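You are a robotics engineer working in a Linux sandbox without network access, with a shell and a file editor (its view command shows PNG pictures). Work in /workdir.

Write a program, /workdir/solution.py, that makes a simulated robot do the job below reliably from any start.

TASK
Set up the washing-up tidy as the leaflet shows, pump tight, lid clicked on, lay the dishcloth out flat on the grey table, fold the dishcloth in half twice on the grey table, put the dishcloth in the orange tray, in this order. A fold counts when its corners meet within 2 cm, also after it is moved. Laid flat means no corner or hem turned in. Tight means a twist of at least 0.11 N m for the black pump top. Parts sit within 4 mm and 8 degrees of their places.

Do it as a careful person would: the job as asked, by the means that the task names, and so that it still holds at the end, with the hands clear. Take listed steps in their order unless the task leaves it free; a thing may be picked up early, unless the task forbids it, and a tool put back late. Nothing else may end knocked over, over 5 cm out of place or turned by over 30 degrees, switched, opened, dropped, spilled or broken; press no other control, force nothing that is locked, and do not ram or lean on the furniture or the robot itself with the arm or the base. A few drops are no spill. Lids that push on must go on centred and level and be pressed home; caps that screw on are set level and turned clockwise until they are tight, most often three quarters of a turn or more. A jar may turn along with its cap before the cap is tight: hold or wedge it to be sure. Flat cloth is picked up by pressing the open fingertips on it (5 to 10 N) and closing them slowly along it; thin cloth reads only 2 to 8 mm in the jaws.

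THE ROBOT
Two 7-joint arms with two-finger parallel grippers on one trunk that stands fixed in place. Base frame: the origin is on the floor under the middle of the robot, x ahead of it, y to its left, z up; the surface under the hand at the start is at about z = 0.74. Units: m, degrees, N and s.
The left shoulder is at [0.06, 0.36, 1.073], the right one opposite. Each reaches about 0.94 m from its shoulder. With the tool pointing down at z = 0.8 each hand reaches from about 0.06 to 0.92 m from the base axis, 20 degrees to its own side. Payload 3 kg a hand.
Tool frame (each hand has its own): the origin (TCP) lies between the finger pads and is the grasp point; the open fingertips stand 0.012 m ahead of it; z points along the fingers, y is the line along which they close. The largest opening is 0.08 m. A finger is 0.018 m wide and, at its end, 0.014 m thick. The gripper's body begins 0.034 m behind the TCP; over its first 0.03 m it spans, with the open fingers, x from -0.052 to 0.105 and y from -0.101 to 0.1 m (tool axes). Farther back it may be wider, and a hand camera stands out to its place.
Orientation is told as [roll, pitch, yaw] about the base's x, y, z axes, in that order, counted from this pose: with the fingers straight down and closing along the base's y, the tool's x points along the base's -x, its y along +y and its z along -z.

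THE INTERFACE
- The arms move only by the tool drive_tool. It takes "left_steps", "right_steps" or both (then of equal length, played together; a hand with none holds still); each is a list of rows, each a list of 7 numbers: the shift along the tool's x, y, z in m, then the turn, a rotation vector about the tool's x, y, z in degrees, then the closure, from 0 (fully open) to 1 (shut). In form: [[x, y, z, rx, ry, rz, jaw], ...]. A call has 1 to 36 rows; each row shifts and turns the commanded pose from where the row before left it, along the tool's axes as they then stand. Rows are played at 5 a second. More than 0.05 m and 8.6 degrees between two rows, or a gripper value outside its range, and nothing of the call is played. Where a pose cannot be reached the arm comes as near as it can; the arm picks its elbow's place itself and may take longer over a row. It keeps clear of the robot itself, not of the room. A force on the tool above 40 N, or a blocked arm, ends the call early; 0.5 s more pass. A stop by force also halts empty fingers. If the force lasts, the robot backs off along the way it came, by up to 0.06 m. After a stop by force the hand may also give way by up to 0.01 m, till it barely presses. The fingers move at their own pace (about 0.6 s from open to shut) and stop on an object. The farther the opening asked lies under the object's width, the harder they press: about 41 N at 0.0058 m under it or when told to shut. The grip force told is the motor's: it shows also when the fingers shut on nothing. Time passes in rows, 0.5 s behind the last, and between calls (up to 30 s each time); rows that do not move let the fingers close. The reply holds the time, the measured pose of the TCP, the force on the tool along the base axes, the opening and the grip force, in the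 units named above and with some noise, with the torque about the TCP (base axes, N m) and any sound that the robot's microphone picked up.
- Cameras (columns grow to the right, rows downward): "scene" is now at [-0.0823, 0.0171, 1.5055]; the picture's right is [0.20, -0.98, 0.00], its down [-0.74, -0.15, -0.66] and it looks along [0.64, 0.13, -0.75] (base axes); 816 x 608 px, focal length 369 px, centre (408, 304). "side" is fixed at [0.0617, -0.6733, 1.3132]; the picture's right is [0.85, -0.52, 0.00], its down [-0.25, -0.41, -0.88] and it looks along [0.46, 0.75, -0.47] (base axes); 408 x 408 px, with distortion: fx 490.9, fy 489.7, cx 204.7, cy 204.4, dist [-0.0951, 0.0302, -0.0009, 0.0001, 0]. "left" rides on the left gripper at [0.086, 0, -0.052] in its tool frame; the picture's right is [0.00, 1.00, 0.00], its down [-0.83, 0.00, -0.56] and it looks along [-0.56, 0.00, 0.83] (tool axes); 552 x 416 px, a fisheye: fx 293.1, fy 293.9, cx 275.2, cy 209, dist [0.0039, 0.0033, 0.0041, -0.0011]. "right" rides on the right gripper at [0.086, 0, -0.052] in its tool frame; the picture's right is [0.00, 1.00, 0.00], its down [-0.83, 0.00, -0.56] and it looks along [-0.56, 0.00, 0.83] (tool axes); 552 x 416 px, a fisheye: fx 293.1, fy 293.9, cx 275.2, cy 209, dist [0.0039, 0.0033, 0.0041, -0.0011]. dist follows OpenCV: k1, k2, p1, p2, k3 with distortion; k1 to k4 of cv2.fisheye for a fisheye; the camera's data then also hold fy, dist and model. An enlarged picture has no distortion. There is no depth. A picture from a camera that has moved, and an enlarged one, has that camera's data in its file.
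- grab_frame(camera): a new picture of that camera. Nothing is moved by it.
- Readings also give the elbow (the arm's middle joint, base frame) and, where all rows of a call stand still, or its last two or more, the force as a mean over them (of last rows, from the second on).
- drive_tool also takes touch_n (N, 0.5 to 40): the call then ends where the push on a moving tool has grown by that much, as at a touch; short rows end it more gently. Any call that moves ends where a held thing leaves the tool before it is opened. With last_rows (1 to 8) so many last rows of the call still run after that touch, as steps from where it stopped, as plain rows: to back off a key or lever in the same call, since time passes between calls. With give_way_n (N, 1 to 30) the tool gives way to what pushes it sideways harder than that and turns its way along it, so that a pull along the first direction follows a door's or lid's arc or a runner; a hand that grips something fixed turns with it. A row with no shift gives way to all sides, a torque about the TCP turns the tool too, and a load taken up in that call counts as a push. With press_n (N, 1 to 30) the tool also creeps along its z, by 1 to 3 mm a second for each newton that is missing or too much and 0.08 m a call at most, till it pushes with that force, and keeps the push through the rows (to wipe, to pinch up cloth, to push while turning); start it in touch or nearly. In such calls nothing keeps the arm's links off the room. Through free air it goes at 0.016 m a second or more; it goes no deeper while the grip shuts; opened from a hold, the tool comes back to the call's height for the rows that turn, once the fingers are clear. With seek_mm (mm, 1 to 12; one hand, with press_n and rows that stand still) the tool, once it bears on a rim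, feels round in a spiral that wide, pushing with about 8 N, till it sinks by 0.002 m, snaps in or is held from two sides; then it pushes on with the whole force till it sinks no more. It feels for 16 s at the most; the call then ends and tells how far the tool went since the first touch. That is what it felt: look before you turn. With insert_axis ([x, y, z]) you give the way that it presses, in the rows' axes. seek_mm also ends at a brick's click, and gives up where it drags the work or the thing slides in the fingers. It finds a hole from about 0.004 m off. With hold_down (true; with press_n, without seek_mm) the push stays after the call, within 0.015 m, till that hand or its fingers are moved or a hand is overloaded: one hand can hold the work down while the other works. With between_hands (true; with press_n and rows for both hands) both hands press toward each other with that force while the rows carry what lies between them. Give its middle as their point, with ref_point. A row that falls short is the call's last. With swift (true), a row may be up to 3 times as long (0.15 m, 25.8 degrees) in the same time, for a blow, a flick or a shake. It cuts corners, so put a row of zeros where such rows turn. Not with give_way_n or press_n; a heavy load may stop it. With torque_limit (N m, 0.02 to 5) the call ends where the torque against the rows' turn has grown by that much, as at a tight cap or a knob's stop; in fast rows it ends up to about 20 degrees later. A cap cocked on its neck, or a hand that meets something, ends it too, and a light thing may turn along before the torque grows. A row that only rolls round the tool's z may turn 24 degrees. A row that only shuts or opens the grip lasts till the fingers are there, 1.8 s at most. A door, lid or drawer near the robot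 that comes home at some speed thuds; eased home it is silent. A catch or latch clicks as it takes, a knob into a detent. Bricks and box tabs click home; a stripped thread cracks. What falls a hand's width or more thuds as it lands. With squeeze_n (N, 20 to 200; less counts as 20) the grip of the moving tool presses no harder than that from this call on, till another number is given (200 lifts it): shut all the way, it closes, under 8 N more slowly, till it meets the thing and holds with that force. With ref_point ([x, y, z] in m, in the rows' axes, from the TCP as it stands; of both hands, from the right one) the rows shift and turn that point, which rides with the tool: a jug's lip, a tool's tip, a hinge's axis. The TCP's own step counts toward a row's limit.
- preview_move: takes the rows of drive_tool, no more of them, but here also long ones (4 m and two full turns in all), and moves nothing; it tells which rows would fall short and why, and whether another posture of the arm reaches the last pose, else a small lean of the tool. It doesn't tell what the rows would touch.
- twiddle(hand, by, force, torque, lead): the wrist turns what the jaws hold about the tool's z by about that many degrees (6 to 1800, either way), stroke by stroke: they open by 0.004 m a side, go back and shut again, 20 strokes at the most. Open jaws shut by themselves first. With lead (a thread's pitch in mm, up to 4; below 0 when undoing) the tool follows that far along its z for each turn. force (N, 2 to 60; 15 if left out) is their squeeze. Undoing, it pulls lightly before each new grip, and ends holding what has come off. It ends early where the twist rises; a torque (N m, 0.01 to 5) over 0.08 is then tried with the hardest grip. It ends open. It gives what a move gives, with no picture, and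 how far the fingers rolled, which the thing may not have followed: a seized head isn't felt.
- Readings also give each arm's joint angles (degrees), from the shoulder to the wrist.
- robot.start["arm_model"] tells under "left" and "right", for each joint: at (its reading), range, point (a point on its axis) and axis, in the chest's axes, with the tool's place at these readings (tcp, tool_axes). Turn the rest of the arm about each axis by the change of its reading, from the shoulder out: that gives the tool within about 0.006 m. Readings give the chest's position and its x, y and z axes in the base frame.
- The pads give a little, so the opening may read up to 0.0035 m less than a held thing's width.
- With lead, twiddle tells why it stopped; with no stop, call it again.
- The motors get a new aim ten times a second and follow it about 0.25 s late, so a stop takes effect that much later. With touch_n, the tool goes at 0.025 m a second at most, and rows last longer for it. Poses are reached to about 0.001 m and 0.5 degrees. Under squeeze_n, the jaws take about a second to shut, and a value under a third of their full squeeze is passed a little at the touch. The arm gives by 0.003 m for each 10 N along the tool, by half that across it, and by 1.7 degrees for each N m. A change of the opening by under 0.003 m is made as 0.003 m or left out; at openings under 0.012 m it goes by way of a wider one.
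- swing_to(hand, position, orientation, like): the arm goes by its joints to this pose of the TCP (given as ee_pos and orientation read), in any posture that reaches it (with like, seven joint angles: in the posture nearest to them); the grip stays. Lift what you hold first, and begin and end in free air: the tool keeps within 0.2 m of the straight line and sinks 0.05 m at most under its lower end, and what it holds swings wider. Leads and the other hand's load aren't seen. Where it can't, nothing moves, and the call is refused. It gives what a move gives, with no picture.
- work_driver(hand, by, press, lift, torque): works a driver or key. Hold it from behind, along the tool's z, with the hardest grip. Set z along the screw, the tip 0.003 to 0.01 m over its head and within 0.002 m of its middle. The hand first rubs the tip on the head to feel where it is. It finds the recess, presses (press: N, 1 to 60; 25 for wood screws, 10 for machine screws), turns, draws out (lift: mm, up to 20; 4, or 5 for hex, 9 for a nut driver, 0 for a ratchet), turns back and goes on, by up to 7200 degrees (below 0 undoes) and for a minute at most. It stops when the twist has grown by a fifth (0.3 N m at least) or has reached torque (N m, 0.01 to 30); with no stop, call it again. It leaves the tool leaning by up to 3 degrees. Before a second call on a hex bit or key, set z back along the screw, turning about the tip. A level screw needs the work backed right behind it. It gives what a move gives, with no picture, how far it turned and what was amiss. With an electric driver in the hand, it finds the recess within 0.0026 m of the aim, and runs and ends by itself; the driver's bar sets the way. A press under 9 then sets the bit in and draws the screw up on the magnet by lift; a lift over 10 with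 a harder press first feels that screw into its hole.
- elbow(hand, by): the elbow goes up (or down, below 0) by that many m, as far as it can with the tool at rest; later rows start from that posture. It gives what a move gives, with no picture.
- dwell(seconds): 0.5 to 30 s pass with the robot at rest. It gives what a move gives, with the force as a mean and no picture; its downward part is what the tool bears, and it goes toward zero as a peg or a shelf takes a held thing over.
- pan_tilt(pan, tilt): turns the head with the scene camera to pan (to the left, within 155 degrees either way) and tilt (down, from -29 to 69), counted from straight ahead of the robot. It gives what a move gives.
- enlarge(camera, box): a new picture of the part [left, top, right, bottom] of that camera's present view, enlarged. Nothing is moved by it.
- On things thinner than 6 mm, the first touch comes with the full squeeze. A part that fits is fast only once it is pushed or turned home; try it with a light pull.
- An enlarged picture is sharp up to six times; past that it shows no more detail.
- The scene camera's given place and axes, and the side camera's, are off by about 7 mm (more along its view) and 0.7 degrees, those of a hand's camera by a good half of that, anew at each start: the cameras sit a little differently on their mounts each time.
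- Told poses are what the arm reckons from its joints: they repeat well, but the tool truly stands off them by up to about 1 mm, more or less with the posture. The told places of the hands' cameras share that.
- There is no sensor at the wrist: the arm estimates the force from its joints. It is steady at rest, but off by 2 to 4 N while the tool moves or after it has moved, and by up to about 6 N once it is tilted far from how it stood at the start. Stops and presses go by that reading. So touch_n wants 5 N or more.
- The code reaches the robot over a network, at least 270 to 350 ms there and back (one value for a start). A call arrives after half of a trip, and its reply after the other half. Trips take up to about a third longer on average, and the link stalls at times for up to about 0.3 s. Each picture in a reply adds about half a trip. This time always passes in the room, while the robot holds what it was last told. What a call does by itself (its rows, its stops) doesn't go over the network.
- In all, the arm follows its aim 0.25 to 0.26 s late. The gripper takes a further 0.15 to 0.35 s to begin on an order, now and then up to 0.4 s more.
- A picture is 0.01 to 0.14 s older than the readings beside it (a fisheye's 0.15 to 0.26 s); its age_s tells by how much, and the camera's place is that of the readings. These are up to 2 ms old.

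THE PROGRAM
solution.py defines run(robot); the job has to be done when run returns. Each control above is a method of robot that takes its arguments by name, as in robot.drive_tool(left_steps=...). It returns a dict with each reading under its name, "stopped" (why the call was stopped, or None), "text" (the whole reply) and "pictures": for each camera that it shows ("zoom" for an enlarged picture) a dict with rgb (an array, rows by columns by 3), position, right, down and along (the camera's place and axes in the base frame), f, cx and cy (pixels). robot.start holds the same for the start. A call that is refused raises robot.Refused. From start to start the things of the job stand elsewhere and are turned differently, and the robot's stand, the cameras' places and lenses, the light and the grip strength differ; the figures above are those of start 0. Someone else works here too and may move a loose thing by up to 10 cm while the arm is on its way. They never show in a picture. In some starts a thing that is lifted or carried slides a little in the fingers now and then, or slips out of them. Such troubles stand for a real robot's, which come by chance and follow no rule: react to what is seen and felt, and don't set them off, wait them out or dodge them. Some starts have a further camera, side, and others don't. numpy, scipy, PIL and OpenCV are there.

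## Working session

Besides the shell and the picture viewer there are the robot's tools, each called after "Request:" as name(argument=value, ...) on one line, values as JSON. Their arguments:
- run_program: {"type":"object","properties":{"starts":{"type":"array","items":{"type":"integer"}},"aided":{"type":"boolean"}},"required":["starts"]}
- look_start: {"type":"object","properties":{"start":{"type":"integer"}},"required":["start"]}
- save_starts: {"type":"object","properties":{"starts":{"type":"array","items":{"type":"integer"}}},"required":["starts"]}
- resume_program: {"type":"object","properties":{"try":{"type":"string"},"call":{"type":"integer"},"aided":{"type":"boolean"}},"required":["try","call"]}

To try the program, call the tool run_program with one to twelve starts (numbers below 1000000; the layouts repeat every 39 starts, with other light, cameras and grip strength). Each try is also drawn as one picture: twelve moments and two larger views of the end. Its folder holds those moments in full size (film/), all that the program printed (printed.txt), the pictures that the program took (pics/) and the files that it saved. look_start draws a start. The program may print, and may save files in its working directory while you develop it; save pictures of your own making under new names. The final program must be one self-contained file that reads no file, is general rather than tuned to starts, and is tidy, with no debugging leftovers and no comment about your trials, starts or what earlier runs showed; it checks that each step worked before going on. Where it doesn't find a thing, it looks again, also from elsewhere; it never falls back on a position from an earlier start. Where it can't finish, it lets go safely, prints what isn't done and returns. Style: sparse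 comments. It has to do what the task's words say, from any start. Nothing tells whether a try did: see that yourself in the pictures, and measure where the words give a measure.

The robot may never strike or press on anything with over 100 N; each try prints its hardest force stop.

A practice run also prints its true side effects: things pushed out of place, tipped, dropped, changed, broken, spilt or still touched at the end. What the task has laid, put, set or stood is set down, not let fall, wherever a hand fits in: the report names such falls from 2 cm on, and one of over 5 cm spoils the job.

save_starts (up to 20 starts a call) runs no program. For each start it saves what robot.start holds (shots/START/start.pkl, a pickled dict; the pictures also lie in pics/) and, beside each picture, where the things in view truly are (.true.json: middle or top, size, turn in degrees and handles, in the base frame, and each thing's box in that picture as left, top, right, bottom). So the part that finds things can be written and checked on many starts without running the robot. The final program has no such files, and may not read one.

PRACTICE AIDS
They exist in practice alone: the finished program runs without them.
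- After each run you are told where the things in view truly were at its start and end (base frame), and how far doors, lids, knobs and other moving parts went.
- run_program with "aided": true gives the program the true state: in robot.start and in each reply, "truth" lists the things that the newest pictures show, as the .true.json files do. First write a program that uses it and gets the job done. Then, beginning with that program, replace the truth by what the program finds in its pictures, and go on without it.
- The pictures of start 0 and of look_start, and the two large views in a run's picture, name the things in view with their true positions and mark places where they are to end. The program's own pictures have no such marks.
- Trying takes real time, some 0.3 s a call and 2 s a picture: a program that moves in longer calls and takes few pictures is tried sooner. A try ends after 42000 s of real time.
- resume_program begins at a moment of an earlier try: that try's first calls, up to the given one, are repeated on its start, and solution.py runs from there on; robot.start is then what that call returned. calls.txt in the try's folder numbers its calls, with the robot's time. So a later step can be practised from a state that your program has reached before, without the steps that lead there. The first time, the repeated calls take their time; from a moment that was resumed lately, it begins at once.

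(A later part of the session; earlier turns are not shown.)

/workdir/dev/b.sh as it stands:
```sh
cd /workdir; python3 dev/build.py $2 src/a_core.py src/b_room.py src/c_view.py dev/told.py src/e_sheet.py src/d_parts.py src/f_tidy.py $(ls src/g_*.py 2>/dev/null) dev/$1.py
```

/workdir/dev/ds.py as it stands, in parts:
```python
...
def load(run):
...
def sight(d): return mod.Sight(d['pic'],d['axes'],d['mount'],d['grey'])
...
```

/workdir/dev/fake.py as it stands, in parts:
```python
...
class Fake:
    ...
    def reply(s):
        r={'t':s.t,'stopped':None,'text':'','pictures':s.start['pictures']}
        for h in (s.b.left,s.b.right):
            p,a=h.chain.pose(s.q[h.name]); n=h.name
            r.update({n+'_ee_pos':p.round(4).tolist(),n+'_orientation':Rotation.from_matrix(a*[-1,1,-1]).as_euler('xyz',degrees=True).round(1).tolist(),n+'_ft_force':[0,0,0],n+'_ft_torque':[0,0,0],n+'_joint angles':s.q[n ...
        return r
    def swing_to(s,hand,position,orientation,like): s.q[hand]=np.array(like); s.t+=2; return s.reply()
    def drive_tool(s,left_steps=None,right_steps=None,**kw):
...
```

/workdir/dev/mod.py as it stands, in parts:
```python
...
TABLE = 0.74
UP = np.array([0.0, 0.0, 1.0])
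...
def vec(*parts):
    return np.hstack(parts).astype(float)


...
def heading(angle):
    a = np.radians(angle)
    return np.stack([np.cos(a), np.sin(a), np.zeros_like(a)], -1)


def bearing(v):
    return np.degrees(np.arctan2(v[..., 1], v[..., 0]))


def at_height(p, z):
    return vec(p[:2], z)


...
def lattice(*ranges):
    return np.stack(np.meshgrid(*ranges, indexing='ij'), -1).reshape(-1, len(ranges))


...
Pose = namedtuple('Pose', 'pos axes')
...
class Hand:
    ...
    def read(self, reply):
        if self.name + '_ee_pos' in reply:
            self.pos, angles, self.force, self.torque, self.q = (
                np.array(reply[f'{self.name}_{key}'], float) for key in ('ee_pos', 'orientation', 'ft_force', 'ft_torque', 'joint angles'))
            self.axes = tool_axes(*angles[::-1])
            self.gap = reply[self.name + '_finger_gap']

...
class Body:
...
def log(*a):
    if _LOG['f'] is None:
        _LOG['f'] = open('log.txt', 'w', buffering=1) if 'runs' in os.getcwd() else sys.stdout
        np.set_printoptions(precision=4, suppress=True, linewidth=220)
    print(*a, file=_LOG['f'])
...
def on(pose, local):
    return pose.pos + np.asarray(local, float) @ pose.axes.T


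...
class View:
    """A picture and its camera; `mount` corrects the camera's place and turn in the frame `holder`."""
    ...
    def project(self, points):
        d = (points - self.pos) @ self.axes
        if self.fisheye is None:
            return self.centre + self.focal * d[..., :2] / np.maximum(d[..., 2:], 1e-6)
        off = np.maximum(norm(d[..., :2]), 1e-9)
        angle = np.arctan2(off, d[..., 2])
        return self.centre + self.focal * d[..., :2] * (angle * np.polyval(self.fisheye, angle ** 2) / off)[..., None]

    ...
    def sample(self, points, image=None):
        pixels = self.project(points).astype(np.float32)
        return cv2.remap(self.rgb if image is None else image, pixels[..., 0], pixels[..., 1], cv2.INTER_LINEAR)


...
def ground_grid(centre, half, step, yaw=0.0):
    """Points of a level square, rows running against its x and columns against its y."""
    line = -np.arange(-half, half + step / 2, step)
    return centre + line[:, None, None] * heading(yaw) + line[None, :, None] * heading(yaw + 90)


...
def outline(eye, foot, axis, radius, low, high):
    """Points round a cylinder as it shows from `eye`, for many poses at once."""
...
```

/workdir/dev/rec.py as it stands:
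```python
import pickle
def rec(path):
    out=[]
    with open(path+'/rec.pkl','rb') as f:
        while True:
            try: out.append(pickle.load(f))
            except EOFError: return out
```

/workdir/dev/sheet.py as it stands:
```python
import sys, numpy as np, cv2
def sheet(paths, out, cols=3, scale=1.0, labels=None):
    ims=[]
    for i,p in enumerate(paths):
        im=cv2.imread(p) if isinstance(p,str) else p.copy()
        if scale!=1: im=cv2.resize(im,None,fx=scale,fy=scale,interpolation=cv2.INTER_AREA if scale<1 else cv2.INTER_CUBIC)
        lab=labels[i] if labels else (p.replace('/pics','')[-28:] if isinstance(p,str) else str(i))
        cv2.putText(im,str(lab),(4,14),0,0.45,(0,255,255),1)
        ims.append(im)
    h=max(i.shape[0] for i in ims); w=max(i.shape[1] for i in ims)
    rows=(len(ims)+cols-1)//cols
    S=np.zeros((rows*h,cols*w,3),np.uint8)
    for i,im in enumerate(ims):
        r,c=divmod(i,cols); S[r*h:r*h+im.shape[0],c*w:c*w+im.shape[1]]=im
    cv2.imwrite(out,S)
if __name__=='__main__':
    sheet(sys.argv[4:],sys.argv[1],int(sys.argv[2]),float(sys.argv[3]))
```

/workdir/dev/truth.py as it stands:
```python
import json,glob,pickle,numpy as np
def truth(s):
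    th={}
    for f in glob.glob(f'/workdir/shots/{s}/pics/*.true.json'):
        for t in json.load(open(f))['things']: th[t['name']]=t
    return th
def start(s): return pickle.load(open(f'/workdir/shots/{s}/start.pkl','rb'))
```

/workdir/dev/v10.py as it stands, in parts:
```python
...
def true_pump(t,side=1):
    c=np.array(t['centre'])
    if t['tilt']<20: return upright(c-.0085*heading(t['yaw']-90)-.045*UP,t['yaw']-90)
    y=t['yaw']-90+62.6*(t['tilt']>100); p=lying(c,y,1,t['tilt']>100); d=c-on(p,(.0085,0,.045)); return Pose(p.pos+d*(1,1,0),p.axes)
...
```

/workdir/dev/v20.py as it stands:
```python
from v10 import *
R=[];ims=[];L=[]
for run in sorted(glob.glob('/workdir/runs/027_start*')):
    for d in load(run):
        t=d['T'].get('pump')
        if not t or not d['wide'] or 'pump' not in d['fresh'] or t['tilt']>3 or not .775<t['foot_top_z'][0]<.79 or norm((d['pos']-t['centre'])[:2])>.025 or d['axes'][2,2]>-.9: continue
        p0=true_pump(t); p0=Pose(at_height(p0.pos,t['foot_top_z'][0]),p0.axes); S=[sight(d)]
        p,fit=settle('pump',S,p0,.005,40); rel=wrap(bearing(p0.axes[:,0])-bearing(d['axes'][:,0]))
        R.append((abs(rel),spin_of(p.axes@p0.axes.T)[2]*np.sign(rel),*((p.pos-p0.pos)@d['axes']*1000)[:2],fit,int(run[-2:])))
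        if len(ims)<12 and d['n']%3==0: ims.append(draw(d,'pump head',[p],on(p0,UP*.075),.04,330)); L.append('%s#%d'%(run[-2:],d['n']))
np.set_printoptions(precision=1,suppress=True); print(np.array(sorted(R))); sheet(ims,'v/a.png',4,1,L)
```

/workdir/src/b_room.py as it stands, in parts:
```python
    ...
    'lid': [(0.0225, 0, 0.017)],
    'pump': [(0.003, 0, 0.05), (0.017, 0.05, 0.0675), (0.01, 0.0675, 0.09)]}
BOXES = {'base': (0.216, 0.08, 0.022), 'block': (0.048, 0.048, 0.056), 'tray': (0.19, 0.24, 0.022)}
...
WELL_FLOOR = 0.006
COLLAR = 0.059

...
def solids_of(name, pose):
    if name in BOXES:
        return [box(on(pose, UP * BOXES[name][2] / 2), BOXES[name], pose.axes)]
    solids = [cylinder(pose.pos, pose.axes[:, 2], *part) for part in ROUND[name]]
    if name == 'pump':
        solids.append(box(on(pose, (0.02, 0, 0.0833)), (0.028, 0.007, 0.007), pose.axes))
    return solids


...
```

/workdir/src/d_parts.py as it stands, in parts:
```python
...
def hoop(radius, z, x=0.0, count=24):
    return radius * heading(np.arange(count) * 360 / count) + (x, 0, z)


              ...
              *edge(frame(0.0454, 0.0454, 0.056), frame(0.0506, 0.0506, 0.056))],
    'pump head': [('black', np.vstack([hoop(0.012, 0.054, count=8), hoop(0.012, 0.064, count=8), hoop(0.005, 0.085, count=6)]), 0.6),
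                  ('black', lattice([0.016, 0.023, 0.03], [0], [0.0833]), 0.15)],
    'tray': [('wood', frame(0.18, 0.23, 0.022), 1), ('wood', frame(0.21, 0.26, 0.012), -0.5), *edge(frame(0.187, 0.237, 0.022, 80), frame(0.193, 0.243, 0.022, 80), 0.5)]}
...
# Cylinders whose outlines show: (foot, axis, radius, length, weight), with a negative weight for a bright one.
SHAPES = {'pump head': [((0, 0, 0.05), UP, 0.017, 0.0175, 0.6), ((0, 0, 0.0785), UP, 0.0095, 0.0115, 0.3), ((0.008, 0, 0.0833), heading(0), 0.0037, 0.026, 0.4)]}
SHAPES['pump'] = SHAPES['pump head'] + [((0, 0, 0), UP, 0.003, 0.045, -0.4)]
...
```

View /workdir/dev/v/a.png

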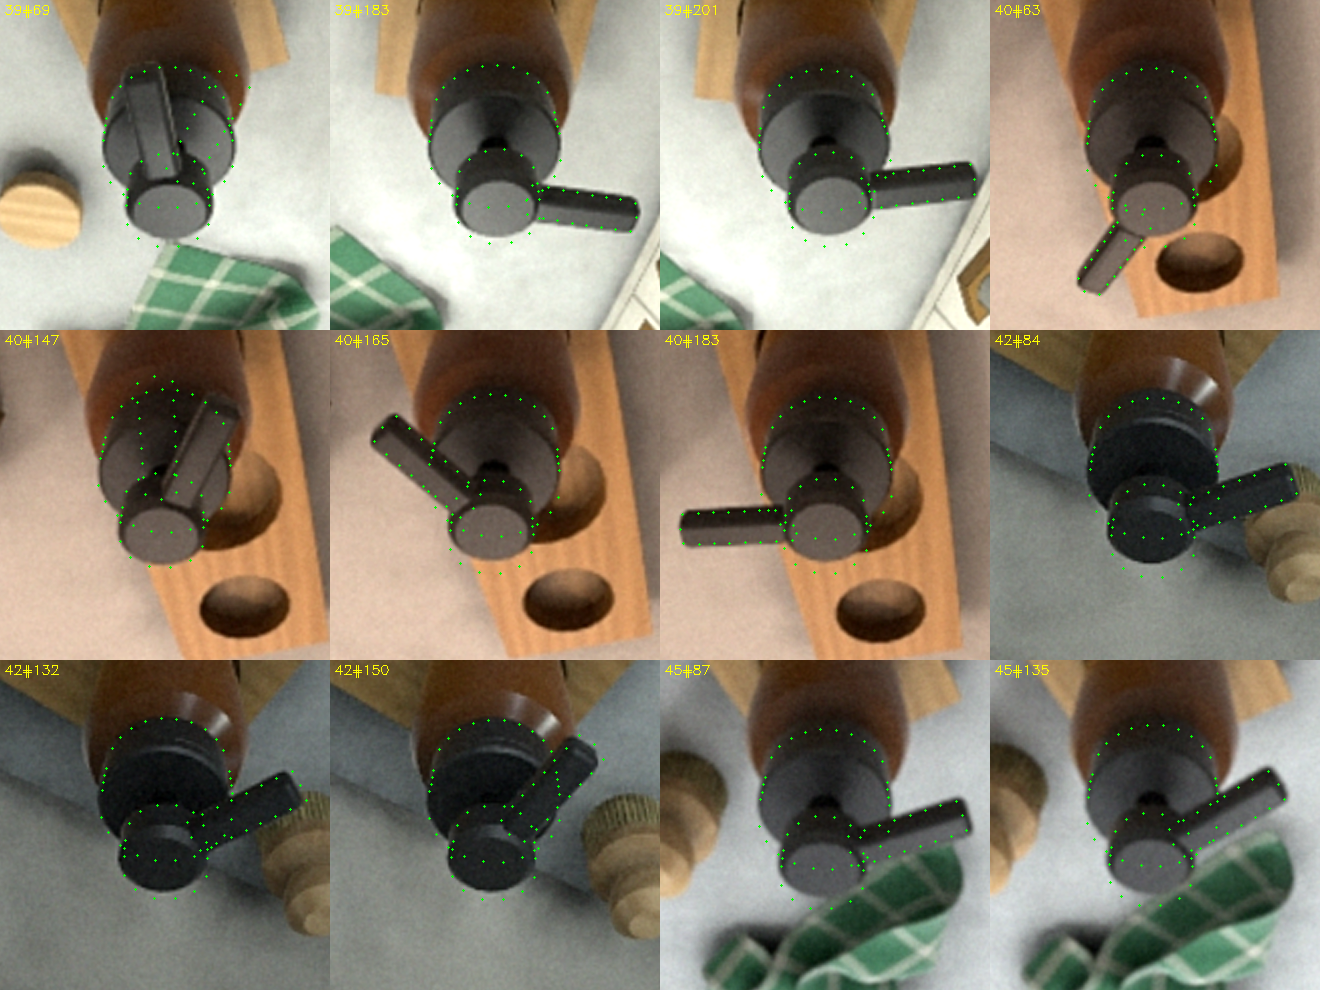

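```bash
cd /workdir/dev; cat > v21.py <<'E'
from v10 import *
from scipy.optimize import minimize
X=[]
for run in sorted(glob.glob('/workdir/runs/027_start*')):
    txt=open(run+'/log.txt').read().split('mount')[1].split('edges')[0]
    off=np.median([[float(v) for v in m.split()] for m in re.findall(r'SEEN (?:base|dish|tin|lid|block) .*? err \[(.*?)\]',txt)],0)/1000
    n=0
    for d in load(run):
        t=d['T'].get('pump')
        if not t or 'pump' not in d['fresh'] or t['tilt']>2 or not .775<t['foot_top_z'][0]<.79: continue
        v=View(d['pic'],d['axes'],d['mount']); px=v.project(np.array(t['centre'])); H,W=v.rgb.shape[:2]
        if not(60<px[0]<W-60 and 60<px[1]<H-90) or n>11: continue
        p0=true_pump(t); n+=1; X.append((sight(d),Pose(at_height(p0.pos+vec(off,0),t['foot_top_z'][0]),p0.axes),d['wide']))
    print(run[-2:],off*1000,n,t['size'] if t else '',t['foot_top_z'])
def score(foot,axis,r,l):
    s=[]
    for S,p,_ in X:
        a=[S.sample(outline(S.pos,(p.pos+p.axes@foot)[None],(p.axes@axis)[None],r+d,-d,l+d),S.maps['contrast']).mean() for d in(.001,-.001)]
        s.append(a[0]-a[1])
    return np.mean(s)
for name,f,x0 in (('collar',lambda x:score(vec(0,0,x[0]),UP,x[2],x[1]-x[0]),[.05,.0675,.017]),('head',lambda x:score(vec(0,0,x[0]),UP,x[2],x[1]-x[0]),[.0785,.09,.0095]),('spout',lambda x:score(vec(.008,0,x[0]),heading(0),x[2],x[1]-.008),[.0833,.034,.0037])):
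    x0=np.array(x0); r=minimize(lambda x:-f(x),x0,method='Nelder-Mead',options=dict(initial_simplex=np.vstack([x0,x0+np.diag([.003,.003,.001])]),xatol=1e-4,fatol=1e-3,maxfev=120))
    print(name,x0,round(f(x0),3),r.x.round(4),round(-r.fun,3))
E
python3 v21.py
```

```text
39 [ 0.3 -0.9] 12 [0.034, 0.051, 0.09] [0.782, 0.872]
40 [ 0.15 -0.65] 11 [0.034, 0.051, 0.09] [0.782, 0.872]
42 [0.3 0.1] 12 [0.034, 0.051, 0.09] [0.782, 0.872]
43 [-0.3 -0.2] 12 [0.034, 0.051, 0.09] [0.782, 0.872]
45 [ 0.8  -0.25] 7 [0.034, 0.051, 0.09] [0.782, 0.872]
47 [-1.85 -2.  ] 12 [0.034, 0.051, 0.09] [0.785, 0.875]
48 [0.1 1. ] 7 [0.034, 0.051, 0.09] [0.782, 0.872]
49 [2.5 0.6] 11 [0.034, 0.051, 0.09] [0.782, 0.872]
50 [1.45 0.35] 9 [0.034, 0.051, 0.09] [0.782, 0.872]
51 [-1.7 -0.2] 6 [0.034, 0.051, 0.09] [0.739, 0.805]
52 [ 2.05 -0.45] 12 [0.034, 0.051, 0.09] [0.785, 0.875]
55 [-0.7 -0.5] 12 [0.034, 0.051, 0.09] [0.782, 0.872]
collar [0.05   0.0675 0.017 ] 0.138 [0.0565 0.0685 0.0161] 0.344
head [0.0785 0.09   0.0095] 0.158 [0.0851 0.0898 0.0092] 0.427
spout [0.0833 0.034  0.0037] 0.296 [0.0864 0.0327 0.004 ] 0.734
```

```bash
cd /workdir/dev; python3 - <<'E'
s=open('v21.py').read()
s=s.replace("t['tilt']>2 or not .775<t['foot_top_z'][0]<.79","not 88<t['tilt']<92 or t['centre'][2]>.757 or d['n']>45")
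s=s.replace("Pose(at_height(p0.pos+vec(off,0),t['foot_top_z'][0]),p0.axes)","Pose(p0.pos+vec(off,0),p0.axes)")
s=s.replace("[.0833,.034,.0037])):","[.0833,.034,.0037]),('tube',lambda x:-score(vec(0,0,x[0]),UP,x[2],x[1]-x[0]),[0,.045,.003])):")
s+='''
ims=[]
for S,p,w in [x for x in X if x[2]][:8]:
    g=ground_grid(on(p,(0,0,.05))*(1,1,0)+(TABLE+.017)*UP,.055,.0003,bearing(p.axes[:,2])); im=np.clip(S.sample(g)[...,::-1]*1.8,0,255).astype(np.uint8).copy()
    for z in range(0,100,10): y=int((.055-(z/1000-.05))/.0003); cv2.line(im,(100,y),(115,y),(0,255,0),1); cv2.putText(im,str(z),(75,y+4),0,.35,(0,255,0))
    ims.append(im)
sheet(ims,'v/a.png',4,1,['']*8)
'''
open('v22.py','w').write(s)
E
python3 v22.py | tail -5
```

```text
55 [-0.7 -0.5] 0 [0.034, 0.051, 0.09] [0.782, 0.872]
collar [0.05   0.0675 0.017 ] 0.656 [0.0503 0.065  0.0164] 0.812
head [0.0785 0.09   0.0095] 0.532 [0.0809 0.0889 0.0094] 0.683
spout [0.0833 0.034  0.0037] 0.297 [0.0862 0.034  0.004 ] 0.509
tube [0.    0.045 0.003] 0.832 [0.0006 0.0462 0.0027] 0.888
```

View /workdir/dev/v/a.png

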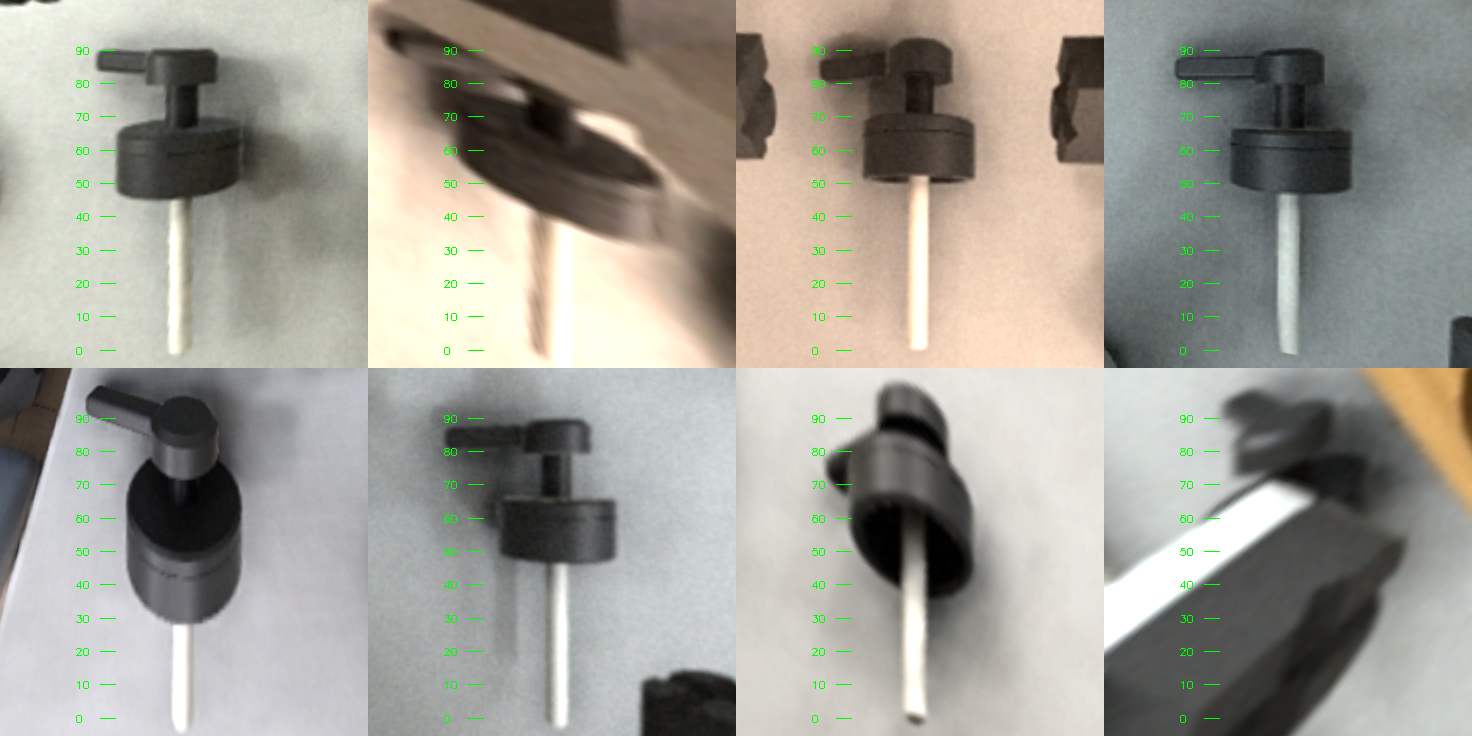

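```bash
cd /workdir; python3 - <<'E'
p='src/d_parts.py'; s=open(p).read()
s=s.replace("[((0, 0, 0.05), UP, 0.017, 0.0175, 0.6), ((0, 0, 0.0785), UP, 0.0095, 0.0115, 0.3), ((0.008, 0, 0.0833), heading(0), 0.0037, 0.026, 0.4)]","[((0, 0, 0.0503), UP, 0.0166, 0.0157, 0.5), ((0, 0, 0.081), UP, 0.0094, 0.0085, 0.35), ((0.008, 0, 0.0862), heading(0), 0.004, 0.0255, 0.45)]")
s=s.replace("lattice([0.016, 0.023, 0.03], [0], [0.0833])","lattice([0.016, 0.023, 0.03], [0], [0.086])").replace("hoop(0.012, 0.064, count=8), hoop(0.005, 0.085, count=6)","hoop(0.012, 0.063, count=8), hoop(0.005, 0.086, count=6)")
open(p,'w').write(s)
p='src/b_room.py'; s=open(p).read()
s=s.replace("(0.017, 0.05, 0.0675), (0.01, 0.0675, 0.09)","(0.017, 0.05, 0.066), (0.01, 0.066, 0.09)").replace("(0.02, 0, 0.0833)), (0.028, 0.007, 0.007)","(0.02, 0, 0.086)), (0.028, 0.008, 0.008)").replace("COLLAR = 0.059","COLLAR = 0.058")
open(p,'w').write(s)
E
sh dev/b.sh r_asm mod; cd dev; python3 v20.py | awk 'NR<8 || NR%3==0'; cd ..; grep -n -B9 -A7 "TROUBLE the dish has slipped" runs/027_start42/log.txt | cut -c1-200 | sed 's/ T\[[^]]*\]//'
```

```text
[[  4.8  34.3  -1.7   0.1   1.1  49. ]
 [  9.9 -45.   -2.9   0.9   1.2  39. ]
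 [ 23.2 -23.6   1.2  -0.2   1.   40. ]
 [ 34.9  -0.7  -1.9   0.    1.   55. ]
 [ 35.3  -0.3  -0.2  -0.    1.4  42. ]
 [ 43.1  -3.2  -0.4  -0.4   1.1  40. ]
 [ 54.1  -0.9  -1.   -1.    1.3  45. ]
 [ 56.9  -2.3   0.   -0.3   1.4  43. ]
 [ 58.9  -2.6  -0.8  -0.5   1.4  43. ]
 [ 67.9  -2.6  -1.4  -0.6   1.4  42. ]
 [ 74.9  -2.9  -0.9   0.4   1.4  49. ]
 [ 77.   -3.4  -1.8   0.6   1.4  52. ]
 [ 80.9  -5.7  -0.9  -0.7   1.4  51. ]
 [ 94.1   0.    0.    0.3   1.1  40. ]
 [101.    0.4  -1.2  -1.    1.1  47. ]
 [101.2   0.2  -1.5  -1.    1.1  47. ]
 [108.   -5.9  -1.5   0.2   1.5  51. ]
 [113.1  -1.2  -2.5  -0.1   1.3  39. ]
 [122.1  -1.2  -1.1  -0.3   1.4  49. ]
 [147.9  -0.1  -2.5   0.3   1.3  48. ]
 [160.   -0.7  -1.4  -2.2   1.5  51. ]
223-  #152 t346.3 swing  L[0.359,0.1304,0.8906] o[-0.2,9.8,39.9] F[0.7,1.8,-0.5] g0.0760  
224-  #153 t349.2 drive[2] {'touch_n': 8} L[0.359,0.1306,0.8406] o[-0.1,10.0,39.9] F[0.8,2.2,1.0] g0.0760  
225-  #154 t-1.0 grab_ {'camera': 'left'}   
226-   SEEN dish fit 1.41 at [0.3595 0.1276 0.74  ] yaw 0 moved [ 0.4 -3.3] err [-0.5 -1.4] true yaw 49 tilt 0 foot 0.740
227-  #155 t350.9 drive[1]  L[0.3593,0.1277,0.8307] o[-0.1,10.0,39.9] F[-0.1,2.7,-0.2] g0.0760  
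228-  #156 t354.2 drive[2] {'touch_n': 8} L[0.3593,0.1278,0.7707] o[-0.1,10.0,39.9] F[1.7,1.6,-0.7] g0.0760  
229-  #157 t356.1 drive[1]  L[0.3592,0.1278,0.7707] o[-0.1,10.0,39.9] F[1.8,1.5,-0.7] g0.0544  
230-   gap 0.0544
231-  #158 t358.4 drive[6]  L[0.3595,0.128,0.8909] o[0.0,10.0,40.0] F[0.2,1.6,-1.2] g0.0433 STOP:row 6 (left hand): the held thing left the tool {'heard': 'thud'}
232:TROUBLE the dish has slipped
233-  #159 t359.5 drive[1]  L[0.3593,0.1279,0.9103] o[0.0,9.9,40.0] F[0.3,2.1,-2.1] g0.0000  
234-  #160 t360.7 swing  L[0.3592,0.1281,0.8905] o[0.0,10.0,40.0] F[-0.5,1.7,0.4] g0.0000  
235-  #161 t366.0 drive[4] {'touch_n': 8} L[0.3597,0.1278,0.781] o[0.0,9.9,40.0] F[1.2,3.4,1.1] g0.0000  
236-  #162 t367.7 drive[4] {'touch_n': 6} L[0.3597,0.128,0.7641] o[0.0,9.9,40.0] F[0.6,0.9,1.1] g0.0000  
237-   short by -0.0065
238-  #163 t368.7 drive[1]  L[0.3597,0.1279,0.7644] o[0.0,9.9,40.0] F[0.6,0.8,1.0] g0.0000  
239-  #164 t370.2 drive[1]  L[0.3597,0.1279,0.7643] o[0.0,9.9,40.0] F[0.7,0.9,1.0] g0.0109  
```

```bash
cd /workdir; awk '/TROUBLE the dish has slipped/{f=1} f' runs/027_start42/log.txt | grep -v -E "enlar|SEEN (base|tin|lid|block|brush)" | sed -n '9,75p' | cut -c1-175 | sed 's/ T\[[^]]*\]//'
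```

```text
  #165 t372.9 drive[9]  L[0.3593,0.1281,0.9401] o[0.0,9.9,40.0] F[1.8,1.2,-0.1] g0.0109  
  #166 t375.6 swing  L[0.5735,0.3296,1.16] o[0.1,21.9,30.1] F[0.7,0.3,-1.1] g0.0109  
  #168 t378.3 swing  L[0.4958,0.2683,1.1217] o[0.2,7.0,50.3] F[-0.1,0.7,0.6] g0.0109  
  #170 t383.8 swing  L[0.5249,0.3045,1.1245] o[0.1,12.1,-120.1] F[0.9,1.6,-0.1] g0.0109  
   SEEN dish fit 1.33 at [0.3616 0.1314 0.74  ] yaw 0 err [-0.4  2.4] true yaw 51 tilt 0 foot 0.740
PLAN dish 2.9 0.0 0.029 room 0.0170 0.0115
PLAN dish 2.5 10.0 0.0306 room 0.0172 0.0097
  #172 t391.4 drive[1]  L[0.5248,0.3047,1.1244] o[0.1,12.1,-120.0] F[0.7,1.6,0.1] g0.0756  
  #173 t393.5 swing  L[0.3614,0.1316,0.89] o[0.2,10.2,-119.9] F[0.6,1.3,2.6] g0.0756  
  #174 t396.3 drive[2] {'touch_n': 8} L[0.3618,0.1314,0.8404] o[0.2,10.0,-119.9] F[1.1,1.5,1.9] g0.0756  
  #175 t-1.0 grab_ {'camera': 'left'}   
   SEEN dish fit 1.38 at [0.362  0.1293 0.74  ] yaw 0 moved [ 0.4 -2.1] err [0.  0.3] true yaw 51 tilt 0 foot 0.740
  #176 t398.0 drive[1]  L[0.3619,0.1295,0.8306] o[0.2,10.1,-119.9] F[0.9,1.3,2.0] g0.0756  
  #177 t401.2 drive[2] {'touch_n': 8} L[0.3623,0.1293,0.7702] o[0.1,10.0,-119.9] F[1.9,0.4,0.5] g0.0756  
  #178 t403.2 drive[1]  L[0.3623,0.1292,0.7704] o[0.1,10.0,-119.9] F[2.2,0.4,0.5] g0.0544  
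   gap 0.0544
  #179 t405.3 drive[6]  L[0.3616,0.1298,0.891] o[0.1,10.0,-120.0] F[1.2,1.2,-0.8] g0.0544  
  #180 t408.2 swing  L[0.5978,0.4398,0.8908] o[0.1,10.1,-50.1] F[0.6,1.3,0.5] g0.0544  
  #181 t-1.0 grab_ {'camera': 'left'}   
   SEEN dish well fit 0.73 at [0.5948 0.4426 0.74  ] yaw 0 moved [-0.4 -0.5] err [-0.2  0.6] true yaw -5 tilt 0 foot 0.740
  #182 t410.8 drive[1]  L[0.5948,0.4429,0.8902] o[0.1,10.1,-50.1] F[1.8,0.4,-0.3] g0.0544  
  #183 t415.4 drive[4] {'touch_n': 8} L[0.5947,0.4426,0.7985] o[0.1,10.1,-50.1] F[1.2,1.2,0.5] g0.0544  
  #184 t417.7 drive[6] {'touch_n': 6} L[0.5956,0.4425,0.7765] o[0.1,10.1,-50.1] F[0.8,0.2,-0.5] g0.0544 STOP:row 6 (left hand): touch 
   short by -0.0001
  #185 t418.8 drive[1]  L[0.5943,0.4427,0.7764] o[0.1,10.1,-50.1] F[0.1,0.0,0.6] g0.0544  
  #186 t420.2 drive[1]  L[0.5944,0.4427,0.7764] o[0.1,10.1,-50.1] F[0.7,0.1,-0.6] g0.0654  
  #187 t421.9 drive[4]  L[0.5944,0.4434,0.8904] o[0.1,10.1,-50.1] F[2.1,1.9,-1.3] g0.0654  
  #188 t-1.0 grab_ {'camera': 'left'}   
   SEEN dish fit 1.47 at [0.5933 0.4425 0.746 ] yaw 70 moved [-1.1 -0.2] err [-0.7  0.5] true yaw 120 tilt 0 foot 0.746
PLAN brush 6.4 -10.0 0.052 room 0.0065 0.0107
  #189 t424.5 drive[1]  L[0.5943,0.4433,0.8902] o[0.1,10.1,-50.1] F[1.4,1.4,-1.0] g0.0524  
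  #190 t426.2 swing  L[0.5685,0.426,0.9275] o[-0.5,0.2,-20.3] F[-1.0,2.0,-0.7] g0.0524  
  #191 t427.9 swing  L[0.5277,0.4465,0.9563] o[-3.8,-4.4,9.5] F[1.7,-0.2,-0.4] g0.0524 STOP:stopped (left hand): the force on the tool passed its limit at 
TROUBLE the left arm was stopped: stopped (left hand): the force on the tool passed its limit at 40 N (the readings are from after the stop); the commanded pose is now the mea
  #192 t429.0 drive[1]  L[0.5279,0.4464,0.9562] o[-3.9,-4.4,9.5] F[0.5,0.9,0.1] g0.0524  {'stops so far': '1, the hardest at 40 N'}
  #193 t430.4 drive[1]  L[0.5279,0.4464,0.9562] o[-3.9,-4.4,9.5] F[0.6,1.2,-0.1] g0.0800  {'stops so far': '1, the hardest at 40 N'}
  #194 t431.5 drive[1]  L[0.5279,0.4464,0.9562] o[-3.9,-4.4,9.4] F[0.6,1.1,-0.1] g0.0800  {'stops so far': '1, the hardest at 40 N'}
  #195 t434.1 swing  L[0.5736,0.2686,1.1592] o[0.0,22.0,-30.1] F[1.0,2.8,-0.2] g0.0800  {'stops so far': '1, the hardest at 40 N'}
  #197 t437.6 swing  L[0.4953,0.2681,1.1218] o[-0.3,6.9,49.9] F[0.9,1.8,3.7] g0.0800  {'stops so far': '1, the hardest at 40 N'}
  #199 t443.1 swing  L[0.5248,0.3053,1.1241] o[0.0,12.2,-120.1] F[1.6,1.5,0.6] g0.0800  {'stops so far': '1, the hardest at 40 N'}
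PLAN brush 5.7 -10.0 0.052 room 0.0111 0.0101
  #201 t450.6 drive[1]  L[0.5247,0.3053,1.1241] o[0.0,12.2,-120.0] F[1.6,1.4,0.7] g0.0520  {'stops so far': '1, the hardest at 40 N'}
  #202 t455.5 swing  L[0.4268,0.4937,0.9119] o[0.1,-10.0,100.2] F[0.5,1.5,0.8] g0.0520  {'stops so far': '1, the hardest at 40 N'}
  #203 t458.3 drive[2] {'touch_n': 8} L[0.427,0.4933,0.8617] o[0.1,-10.0,100.1] F[1.7,0.7,2.1] g0.0520  {'stops so far': '1, the hardest at 40 N'}
  #204 t-1.0 grab_ {'camera': 'left'}   
  #205 t460.0 drive[1]  L[0.4236,0.4988,0.8518] o[0.1,-10.0,100.1] F[1.6,1.4,1.5] g0.0520  {'stops so far': '1, the hardest at 40 N'}
  #206 t463.4 drive[3] {'touch_n': 8} L[0.4238,0.4983,0.7921] o[0.1,-10.0,100.1] F[-0.7,1.7,2.3] g0.0520  {'stops so far': '1, the hardest at 40 N'}
  #207 t465.4 drive[1]  L[0.4237,0.4982,0.7921] o[0.2,-10.0,100.1] F[-0.6,1.8,2.3] g0.0313  {'stops so far': '1, the hardest at 40 N'}
   gap 0.0313
  #208 t467.4 drive[6]  L[0.4228,0.4984,0.912] o[0.2,-10.0,100.1] F[0.7,0.1,0.0] g0.0313  {'stops so far': '1, the hardest at 40 N'}
  #209 t470.1 swing  L[0.575,0.4259,0.9774] o[0.0,-10.2,105.4] F[0.8,2.3,-1.1] g0.0313  {'stops so far': '1, the hardest at 40 N'}
  #210 t473.4 swing  L[0.6254,0.4926,0.9161] o[-0.9,-11.3,122.0] F[-0.2,-0.2,0.8] g0.0313 STOP:stopped (left hand): the force on the tool passed its limit a
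TROUBLE the left arm was stopped: stopped (left hand): the force on the tool passed its limit at 41 N (the readings are from after the stop); the commanded pose is now the mea
  #211 t474.6 drive[1]  L[0.625,0.4924,0.9158] o[-0.7,-11.2,122.0] F[1.2,1.7,0.6] g0.0313  {'stops so far': '2, the hardest at 41 N'}
  #212 t479.1 swing  L[0.4233,0.4984,0.9121] o[-0.1,-10.0,100.2] F[3.3,0.7,-0.2] g0.0313  {'stops so far': '2, the hardest at 41 N'}
  #213 t484.4 drive[4] {'touch_n': 8} L[0.4233,0.4983,0.8016] o[0.0,-10.0,100.2] F[1.9,0.9,0.6] g0.0313  {'stops so far': '2, the hardest at 41 N'}
  #214 t486.1 drive[4] {'touch_n': 6} L[0.4246,0.4981,0.7923] o[-0.1,-10.0,100.1] F[0.4,-0.3,2.2] g0.0313 STOP:row 4 (left hand): touch {'stops so far': '2,
   short by 0.0003
  #215 t487.2 drive[1]  L[0.4237,0.4981,0.7928] o[0.0,-10.0,100.2] F[1.0,-0.6,1.3] g0.0313  {'stops so far': '2, the hardest at 41 N'}
  #216 t488.5 drive[1]  L[0.4237,0.4981,0.7924] o[0.0,-10.0,100.2] F[1.8,-0.5,1.5] g0.0424  {'stops so far': '2, the hardest at 41 N'}
  #217 t491.0 drive[8]  L[0.4224,0.4981,0.9407] o[-0.1,-10.0,100.1] F[0.1,1.1,0.1] g0.0424  {'stops so far': '2, the hardest at 41 N'}
  #218 t494.4 swing  L[0.5742,0.3292,1.16] o[0.0,22.2,29.9] F[-0.8,4.7,-0.5] g0.0424  {'stops so far': '2, the hardest at 41 N'}
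  #220 t497.0 swing  L[0.4957,0.2683,1.1218] o[0.1,7.0,50.0] F[0.5,1.0,1.1] g0.0424  {'stops so far': '2, the hardest at 41 N'}
  #222 t502.5 swing  L[0.5248,0.3051,1.1243] o[-0.1,12.0,-120.2] F[-0.3,0.6,-0.2] g0.0424  {'stops so far': '2, the hardest at 41 N'}
PLAN brush 6.3 -10.0 0.052 room 0.0068 0.0102
  #224 t508.0 drive[1]  L[0.5249,0.3051,1.1243] o[-0.1,12.0,-120.1] F[-0.3,0.5,-0.3] g0.0524  {'stops so far': '2, the hardest at 41 N'}
  #225 t512.8 swing  L[0.425,0.4982,0.9118] o[-0.1,-9.9,100.3] F[0.9,1.7,0.6] g0.0524  {'stops so far': '2, the hardest at 41 N'}
```

```bash
cd /workdir/dev; cat fake.py | head -12; cat > q.py <<'E'
from fake import *
from rec import rec
np.set_printoptions(precision=3,suppress=True,linewidth=200)
body=Body(Fake(3)); ch=body.left.chain
for run in ('027_start42','027_start55'):
  R=rec('/workdir/runs/'+run); q0=None
  for i,(c,a,r) in enumerate(R):
    if 'left_joint angles' not in r: continue
    q=np.array(r['left_joint angles'])
    if r.get('stopped') and 'limit' in r['stopped']:
        print(run,i+1,c,r['stopped'][:150]); print('  text',r['text'][-420:].replace('\n',' | '))
        if c=='swing_to':
            like=np.array(a['like']); print(' from',q0,'\n like',like,'\n stop',q,'\n share',(q-q0)/(like-q0)); print(' goal',np.array(a['position']),np.array(a['orientation']))
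    q0=q
E
python3 q.py; grep -E "edges" ../runs/027_start42/log.txt
```

```text
"""Kinematic stand-in for the robot: only for catching coding errors and timing plans."""
import sys; sys.path.insert(0,'/workdir/dev')
import numpy as np, mod
from mod import *
from truth import truth, start
class Fake:
    class Refused(Exception): pass
    def __init__(s,n):
        s.start=dict(start(n)); s.T=truth(n); s.start['truth']=list(s.T.values()); s.b=Body(s); s.t=0; s.first=True
        s.q={h.name:h.q for h in (s.b.left,s.b.right)}; s.gap={'left':0.08,'right':0.08}
    def reply(s):
        r={'t':s.t,'stopped':None,'text':'','pictures':s.start['pictures']}
027_start42 191 swing_to stopped (left hand): the force on the tool passed its limit at 40 N (the readings are from after the stop); the commanded pose is now the measured one
  text s: [0.1, -39.2, 0.0, 150.6, -0.2, 68.6, 0.1] | right_elbow: [-0.076, -0.36, 1.3701] | chest position: [0.0002, -0.0, 1.073] | chest axes: [[1.0, 0.0001, -0.0001], [-0.0001, 1.0, -0.0001], [0.0001, 0.0001, 1.0]] | head pan, tilt: [9.5, 53.9] | stops so far: 1, the hardest at 40 N | stopped (left hand): the force on the tool passed its limit at 40 N (the readings are from after the stop); the commanded pose is now the measured one
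 from [-24.2   6.7  16.7 133.8  -2.5  40.2 -26. ] 
 like [-47.977  -7.943  35.929 146.002  14.646  36.194  -5.049] 
 stop [-32.7  -4.3  21.7 143.3   9.2  36.7  -8.9] 
 share [0.357 0.751 0.26  0.779 0.682 0.874 0.816]
 goal [0.513 0.455 0.958] [-4.506 -4.622 18.761]
027_start42 210 swing_to stopped (left hand): the force on the tool passed its limit at 41 N (the readings are from after the stop); the commanded pose is now the measured one
  text ngles: [0.1, -39.2, 0.0, 150.6, -0.2, 68.6, 0.2] | right_elbow: [-0.076, -0.36, 1.3701] | chest position: [0.0002, -0.0001, 1.073] | chest axes: [[1.0, 0.0001, 0.0], [-0.0001, 1.0, 0.0001], [0.0, -0.0001, 1.0]] | head pan, tilt: [9.5, 53.9] | stops so far: 2, the hardest at 41 N | stopped (left hand): the force on the tool passed its limit at 41 N (the readings are from after the stop); the commanded pose is now the measured one
 from [-54.5   4.8  50.2 129.1 -17.7  51.1 112.6] 
 like [ 26.515  26.778 -43.335 109.058  10.823  55.404 106.272] 
 stop [ 19.2  21.6 -31.3 117.7   0.3  47.  111.2] 
 share [ 0.91   0.764  0.871  0.569  0.631 -0.953  0.221]
 goal [0.647 0.519 0.95 ] [  0.161  -9.963 127.016]
027_start42 233 swing_to stopped (left hand): the force on the tool passed its limit at 43 N (the readings are from after the stop); the commanded pose is now the measured one
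  text [0.1, -39.2, 0.0, 150.6, -0.2, 68.6, 0.2] | right_elbow: [-0.076, -0.36, 1.3701] | chest position: [0.0002, -0.0001, 1.073] | chest axes: [[1.0, 0.0001, -0.0001], [-0.0001, 1.0, 0.0001], [0.0001, -0.0001, 1.0]] | head pan, tilt: [9.5, 53.9] | stops so far: 3, the hardest at 43 N | stopped (left hand): the force on the tool passed its limit at 43 N (the readings are from after the stop); the commanded pose is now the measured one
 from [-56.5   4.6  52.1 129.4 -17.5  50.6 112.3] 
 like [ 26.689  26.634 -43.422 109.319  10.745  54.974 106.294] 
 stop [ 18.4  21.3 -30.4 117.5  -0.4  46.9 112. ] 
 share [ 0.9    0.758  0.864  0.593  0.605 -0.846  0.05 ]
 goal [0.648 0.519 0.95 ] [ -0.136  -9.891 126.955]
027_start42 256 swing_to stopped (left hand): the force on the tool passed its limit at 40 N (the readings are from after the stop); the commanded pose is now the measured one
  text  | right_joint angles: [0.1, -39.2, 0.0, 150.6, -0.2, 68.6, 0.2] | right_elbow: [-0.076, -0.36, 1.3699] | chest position: [0.0001, -0.0001, 1.073] | chest axes: [[1.0, 0.0, 0.0], [0.0, 1.0, 0.0], [0.0, 0.0, 1.0]] | head pan, tilt: [9.5, 53.9] | stops so far: 4, the hardest at 43 N | stopped (left hand): the force on the tool passed its limit at 40 N (the readings are from after the stop); the commanded pose is now the measured one
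 from [-54.9   5.1  51.1 128.9 -17.5  51.2 112.7] 
 like [ 26.702  26.634 -43.343 109.249  10.922  55.167 106.257] 
 stop [ 18.2  21.2 -30.2 118.1   0.2  46.5 112. ] 
 share [ 0.896  0.748  0.861  0.55   0.623 -1.185  0.109]
 goal [0.648 0.517 0.95 ] [  0.05   -9.764 126.919]
027_start55 35 drive_tool stopped in row 1 (left hand): the force on the tool passed its limit at 40 N (the readings are from after the stop); the commanded pose is now the mea
  text  -0.361, 1.37] | left joints allow a turn about the tool's z of: [250.0, -170.0] | chest position: [0.0, 0.0002, 1.0729] | chest axes: [[1.0, 0.0, 0.0001], [0.0, 1.0, 0.0001], [-0.0001, -0.0001, 1.0]] | head pan, tilt: [12.8, 49.9] | stops so far: 1, the hardest at 40 N | stopped in row 1 (left hand): the force on the tool passed its limit at 40 N (the readings are from after the stop); the commanded pose is now the measured one
edges 0.2830 0.5485
edges 0.2915 0.5490
```

```bash
cd /workdir; grep -n -B12 -A10 "TROUBLE the pump has slipped" runs/027_start55/log.txt | cut -c1-200 | sed -e 's/ T\[[^]]*\]//' -e "s/{'stops.*//"; grep -n -B4 -A32 "TROUBLE the brush has slipped" runs/027_start55/log.txt | grep -v -E "enlar|SEEN (base|tin|lid|block)" | cut -c1-200 | sed -e 's/ T\[[^]]*\]//' -e "s/{'stops.*//"; grep -B3 "left the tool" runs/027_start42/log.txt | tail -5 | cut -c1-200
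```

```text
55-  #28 t-1.0 grab_ {'camera': 'left'}   
56-   SEEN bottle fit 1.76 at [0.7181 0.4133 0.746 ] yaw -30 moved [0.1 0.6] err [0.1 0.3] true yaw 28 tilt 0 foot 0.746
57-  #29 t67.4 drive[1]  L[0.7175,0.4126,0.9333] o[-0.1,0.1,-69.9] F[1.1,1.2,-1.2] g0.0597  
58-  #30 t70.3 swing  L[0.5556,0.3656,0.8931] o[0.0,-0.1,10.4] F[4.3,-1.0,-0.8] g0.0597  
59-  #31 t73.2 drive[2] {'touch_n': 8} L[0.5554,0.3656,0.8437] o[0.0,0.0,10.3] F[1.9,0.7,2.1] g0.0597  
60-  #32 t-1.0 grab_ {'camera': 'left'}   
61-   SEEN pump fit 1.61 at [0.5628 0.4398 0.757 ] yaw -92 moved [14.8  4.6] err [4.  1.6] true yaw -52 tilt 107 foot 0.727
62-  #33 t75.2 drive[2]  L[0.5555,0.3697,0.8337] o[0.0,0.1,-2.0] F[0.8,0.8,-0.7] g0.0597  
63-  #34 t78.4 drive[3] {'touch_n': 8} L[0.5553,0.3701,0.7735] o[0.0,0.1,-1.9] F[1.9,0.4,1.3] g0.0597  
64-  #35 t79.9 drive[1]  L[0.5562,0.3702,0.7763] o[0.1,-0.2,-1.9] F[2.4,0.6,2.5] g0.0394 STOP:row 1 (left hand): the force on the tool passed its limit at 40 N (the readings are from
65-   gap 0.0394
66-  #36 t81.9 drive[6]  L[0.5544,0.3702,0.8916] o[0.0,0.0,-1.9] F[1.2,-1.5,-3.4] g0.0000  
67:TROUBLE the pump has slipped
68-  #37 t82.9 drive[1]  L[0.5545,0.37,0.8905] o[0.0,0.1,-1.9] F[1.7,-0.8,-1.3] g0.0000  
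69-  #38 t84.5 drive[1]  L[0.554,0.3699,0.8902] o[0.0,0.0,-1.9] F[2.4,1.2,-1.4] g0.0800  
70-  #39 t86.0 drive[3]  L[0.5537,0.3701,0.9383] o[0.0,0.0,-1.9] F[0.4,0.8,-0.7] g0.0800  
71-  #40 t89.0 swing  L[0.6711,0.3782,1.1596] o[0.0,21.8,30.0] F[0.5,1.5,0.9] g0.0800  
72-  #41 t-1.0 enlar {'camera': 'left', 'box': [110, 0, 440, 295]}   {'1.20 times; it has an f, cx and cy of its own': ''}
73-  #42 t91.8 swing  L[0.6021,0.3114,1.1224] o[-0.1,7.0,65.0] F[0.3,-1.4,0.1] g0.0800  
74-  #43 t-1.0 enlar {'camera': 'left', 'box': [110, 0, 440, 295]}   {'1.20 times; it has an f, cx and cy of its own': ''}
75-  #44 t97.6 swing  L[0.6223,0.3538,1.124] o[0.3,11.9,-119.9] F[2.2,1.7,-1.6] g0.0800  
76-  #45 t-1.0 enlar {'camera': 'left', 'box': [110, 0, 440, 295]}   {'1.20 times; it has an f, cx and cy of its own': ''}
77-   SEEN base fit 1.14 at [0.7416 0.3456 0.74  ] yaw -70 err [-0.4 -1.4] true yaw -70 tilt 0 foot 0.740
326-  #224 t462.2 drive[3] {'touch_n': 8} L[0.4786,0.4652,0.7925] o[0.0,0.0,-130.0] F[1.9,-1.8,0.1] g0.0522  
327-  #225 t463.9 drive[1]  L[0.4785,0.4651,0.7922] o[0.0,-0.1,-130.0] F[1.9,-1.8,-0.5] g0.0315  
328-   gap 0.0315
329-  #226 t465.4 drive[6]  L[0.478,0.4652,0.8702] o[0.0,0.1,-130.0] F[0.7,1.7,-1.4] g0.0000 STOP:row 4 (left hand): the held thing left the tool 
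330:TROUBLE the brush has slipped
331-  #227 t466.5 drive[1]  L[0.4782,0.4655,0.87] o[0.0,0.0,-130.0] F[0.5,1.5,-2.0] g0.0000  
332-  #228 t468.4 drive[1]  L[0.4782,0.4654,0.87] o[0.0,0.0,-130.0] F[0.5,1.5,-2.0] g0.0800  
333-  #229 t470.0 drive[4]  L[0.4778,0.4654,0.94] o[0.0,0.0,-130.0] F[0.7,2.4,-0.8] g0.0800  
334-  #230 t473.9 swing  L[0.6712,0.3177,1.1597] o[-0.2,22.0,-30.0] F[0.5,1.0,-2.9] g0.0800  
336-  #232 t477.4 swing  L[0.5934,0.317,1.1225] o[-0.1,7.1,50.1] F[1.5,0.0,0.5] g0.0800  
338-  #234 t482.8 swing  L[0.6219,0.3537,1.1246] o[-0.2,12.1,-120.1] F[0.5,0.3,-2.6] g0.0800  
344-   SEEN brush fit 0.84 at [0.4845 0.4641 0.74  ] yaw 0 err [ 1.5 -0.9] true yaw -141 tilt 0 foot 0.740
345-PLAN brush 1.0 0.0 0.052 room 0.0220 0.0127
346-  #236 t488.6 drive[1]  L[0.6219,0.3537,1.1245] o[-0.2,12.1,-120.1] F[0.4,0.3,-2.6] g0.0520  
347-  #237 t490.8 swing  L[0.4842,0.4635,0.9117] o[0.0,-0.1,-130.2] F[1.3,0.8,-1.7] g0.0520  
348-  #238 t493.6 drive[2] {'touch_n': 8} L[0.4844,0.4638,0.862] o[0.0,-0.1,-130.1] F[1.3,-0.8,0.8] g0.0520  
349-  #239 t-1.0 grab_ {'camera': 'left'}   
350-   SEEN brush fit 0.02 at [0.4729 0.4567 0.74  ] yaw 0 moved [-11.5  -7.4] err [-28.1 -84.3] true yaw -141 tilt 0 foot 0.740
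351-TROUBLE the brush is not where it was
352-  #240 t495.2 drive[1]  L[0.4844,0.4638,0.8621] o[0.0,-0.1,-130.2] F[1.3,-0.8,0.7] g0.0520  
353-  #241 t496.9 drive[1]  L[0.4844,0.4638,0.8621] o[0.0,-0.1,-130.2] F[1.3,-0.7,0.7] g0.0800  
354-  #242 t498.6 drive[4]  L[0.4838,0.4633,0.9406] o[-0.1,-0.1,-130.1] F[0.9,0.4,-2.6] g0.0800  
355-  #243 t502.4 swing  L[0.6712,0.3174,1.1594] o[-0.2,22.0,-30.0] F[1.5,1.4,-1.7] g0.0800  
357-  #245 t505.8 swing  L[0.5937,0.3167,1.1219] o[0.2,6.9,50.2] F[3.6,-1.3,0.0] g0.0800  
359-  #247 t511.2 swing  L[0.6224,0.3534,1.1245] o[0.2,12.0,-120.1] F[1.2,-1.8,-2.2] g0.0800  
  #297 t682.8 drive[1]  L[0.6134,0.2021,0.8022] o[0.1,0.2,170.2] F[0.2,2.1,1.7] T[-0.53,0.2,-0.03] g0.0439  {'stops so far': '4, the hardest at 43 N'}
   gap 0.0439
  #298 t685.0 drive[6]  L[0.6131,0.2022,0.9217] o[0.1,0.1,170.2] F[0.8,1.5,0.4] T[-0.41,0.25,0.08] g0.0439  {'stops so far': '4, the hardest at 43 N'}
  #299 t686.7 swing  L[0.6561,0.3348,0.9228] o[-1.2,0.4,-160.8] F[0.7,2.5,1.5] T[-0.45,0.03,0.04] g0.0000 STOP:stopped (left hand): the held thing left the tool {'heard': 'thud', 'stops so far': '4, t
TROUBLE the left arm was stopped: stopped (left hand): the held thing left the tool; the commanded pose is now the measured one
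```

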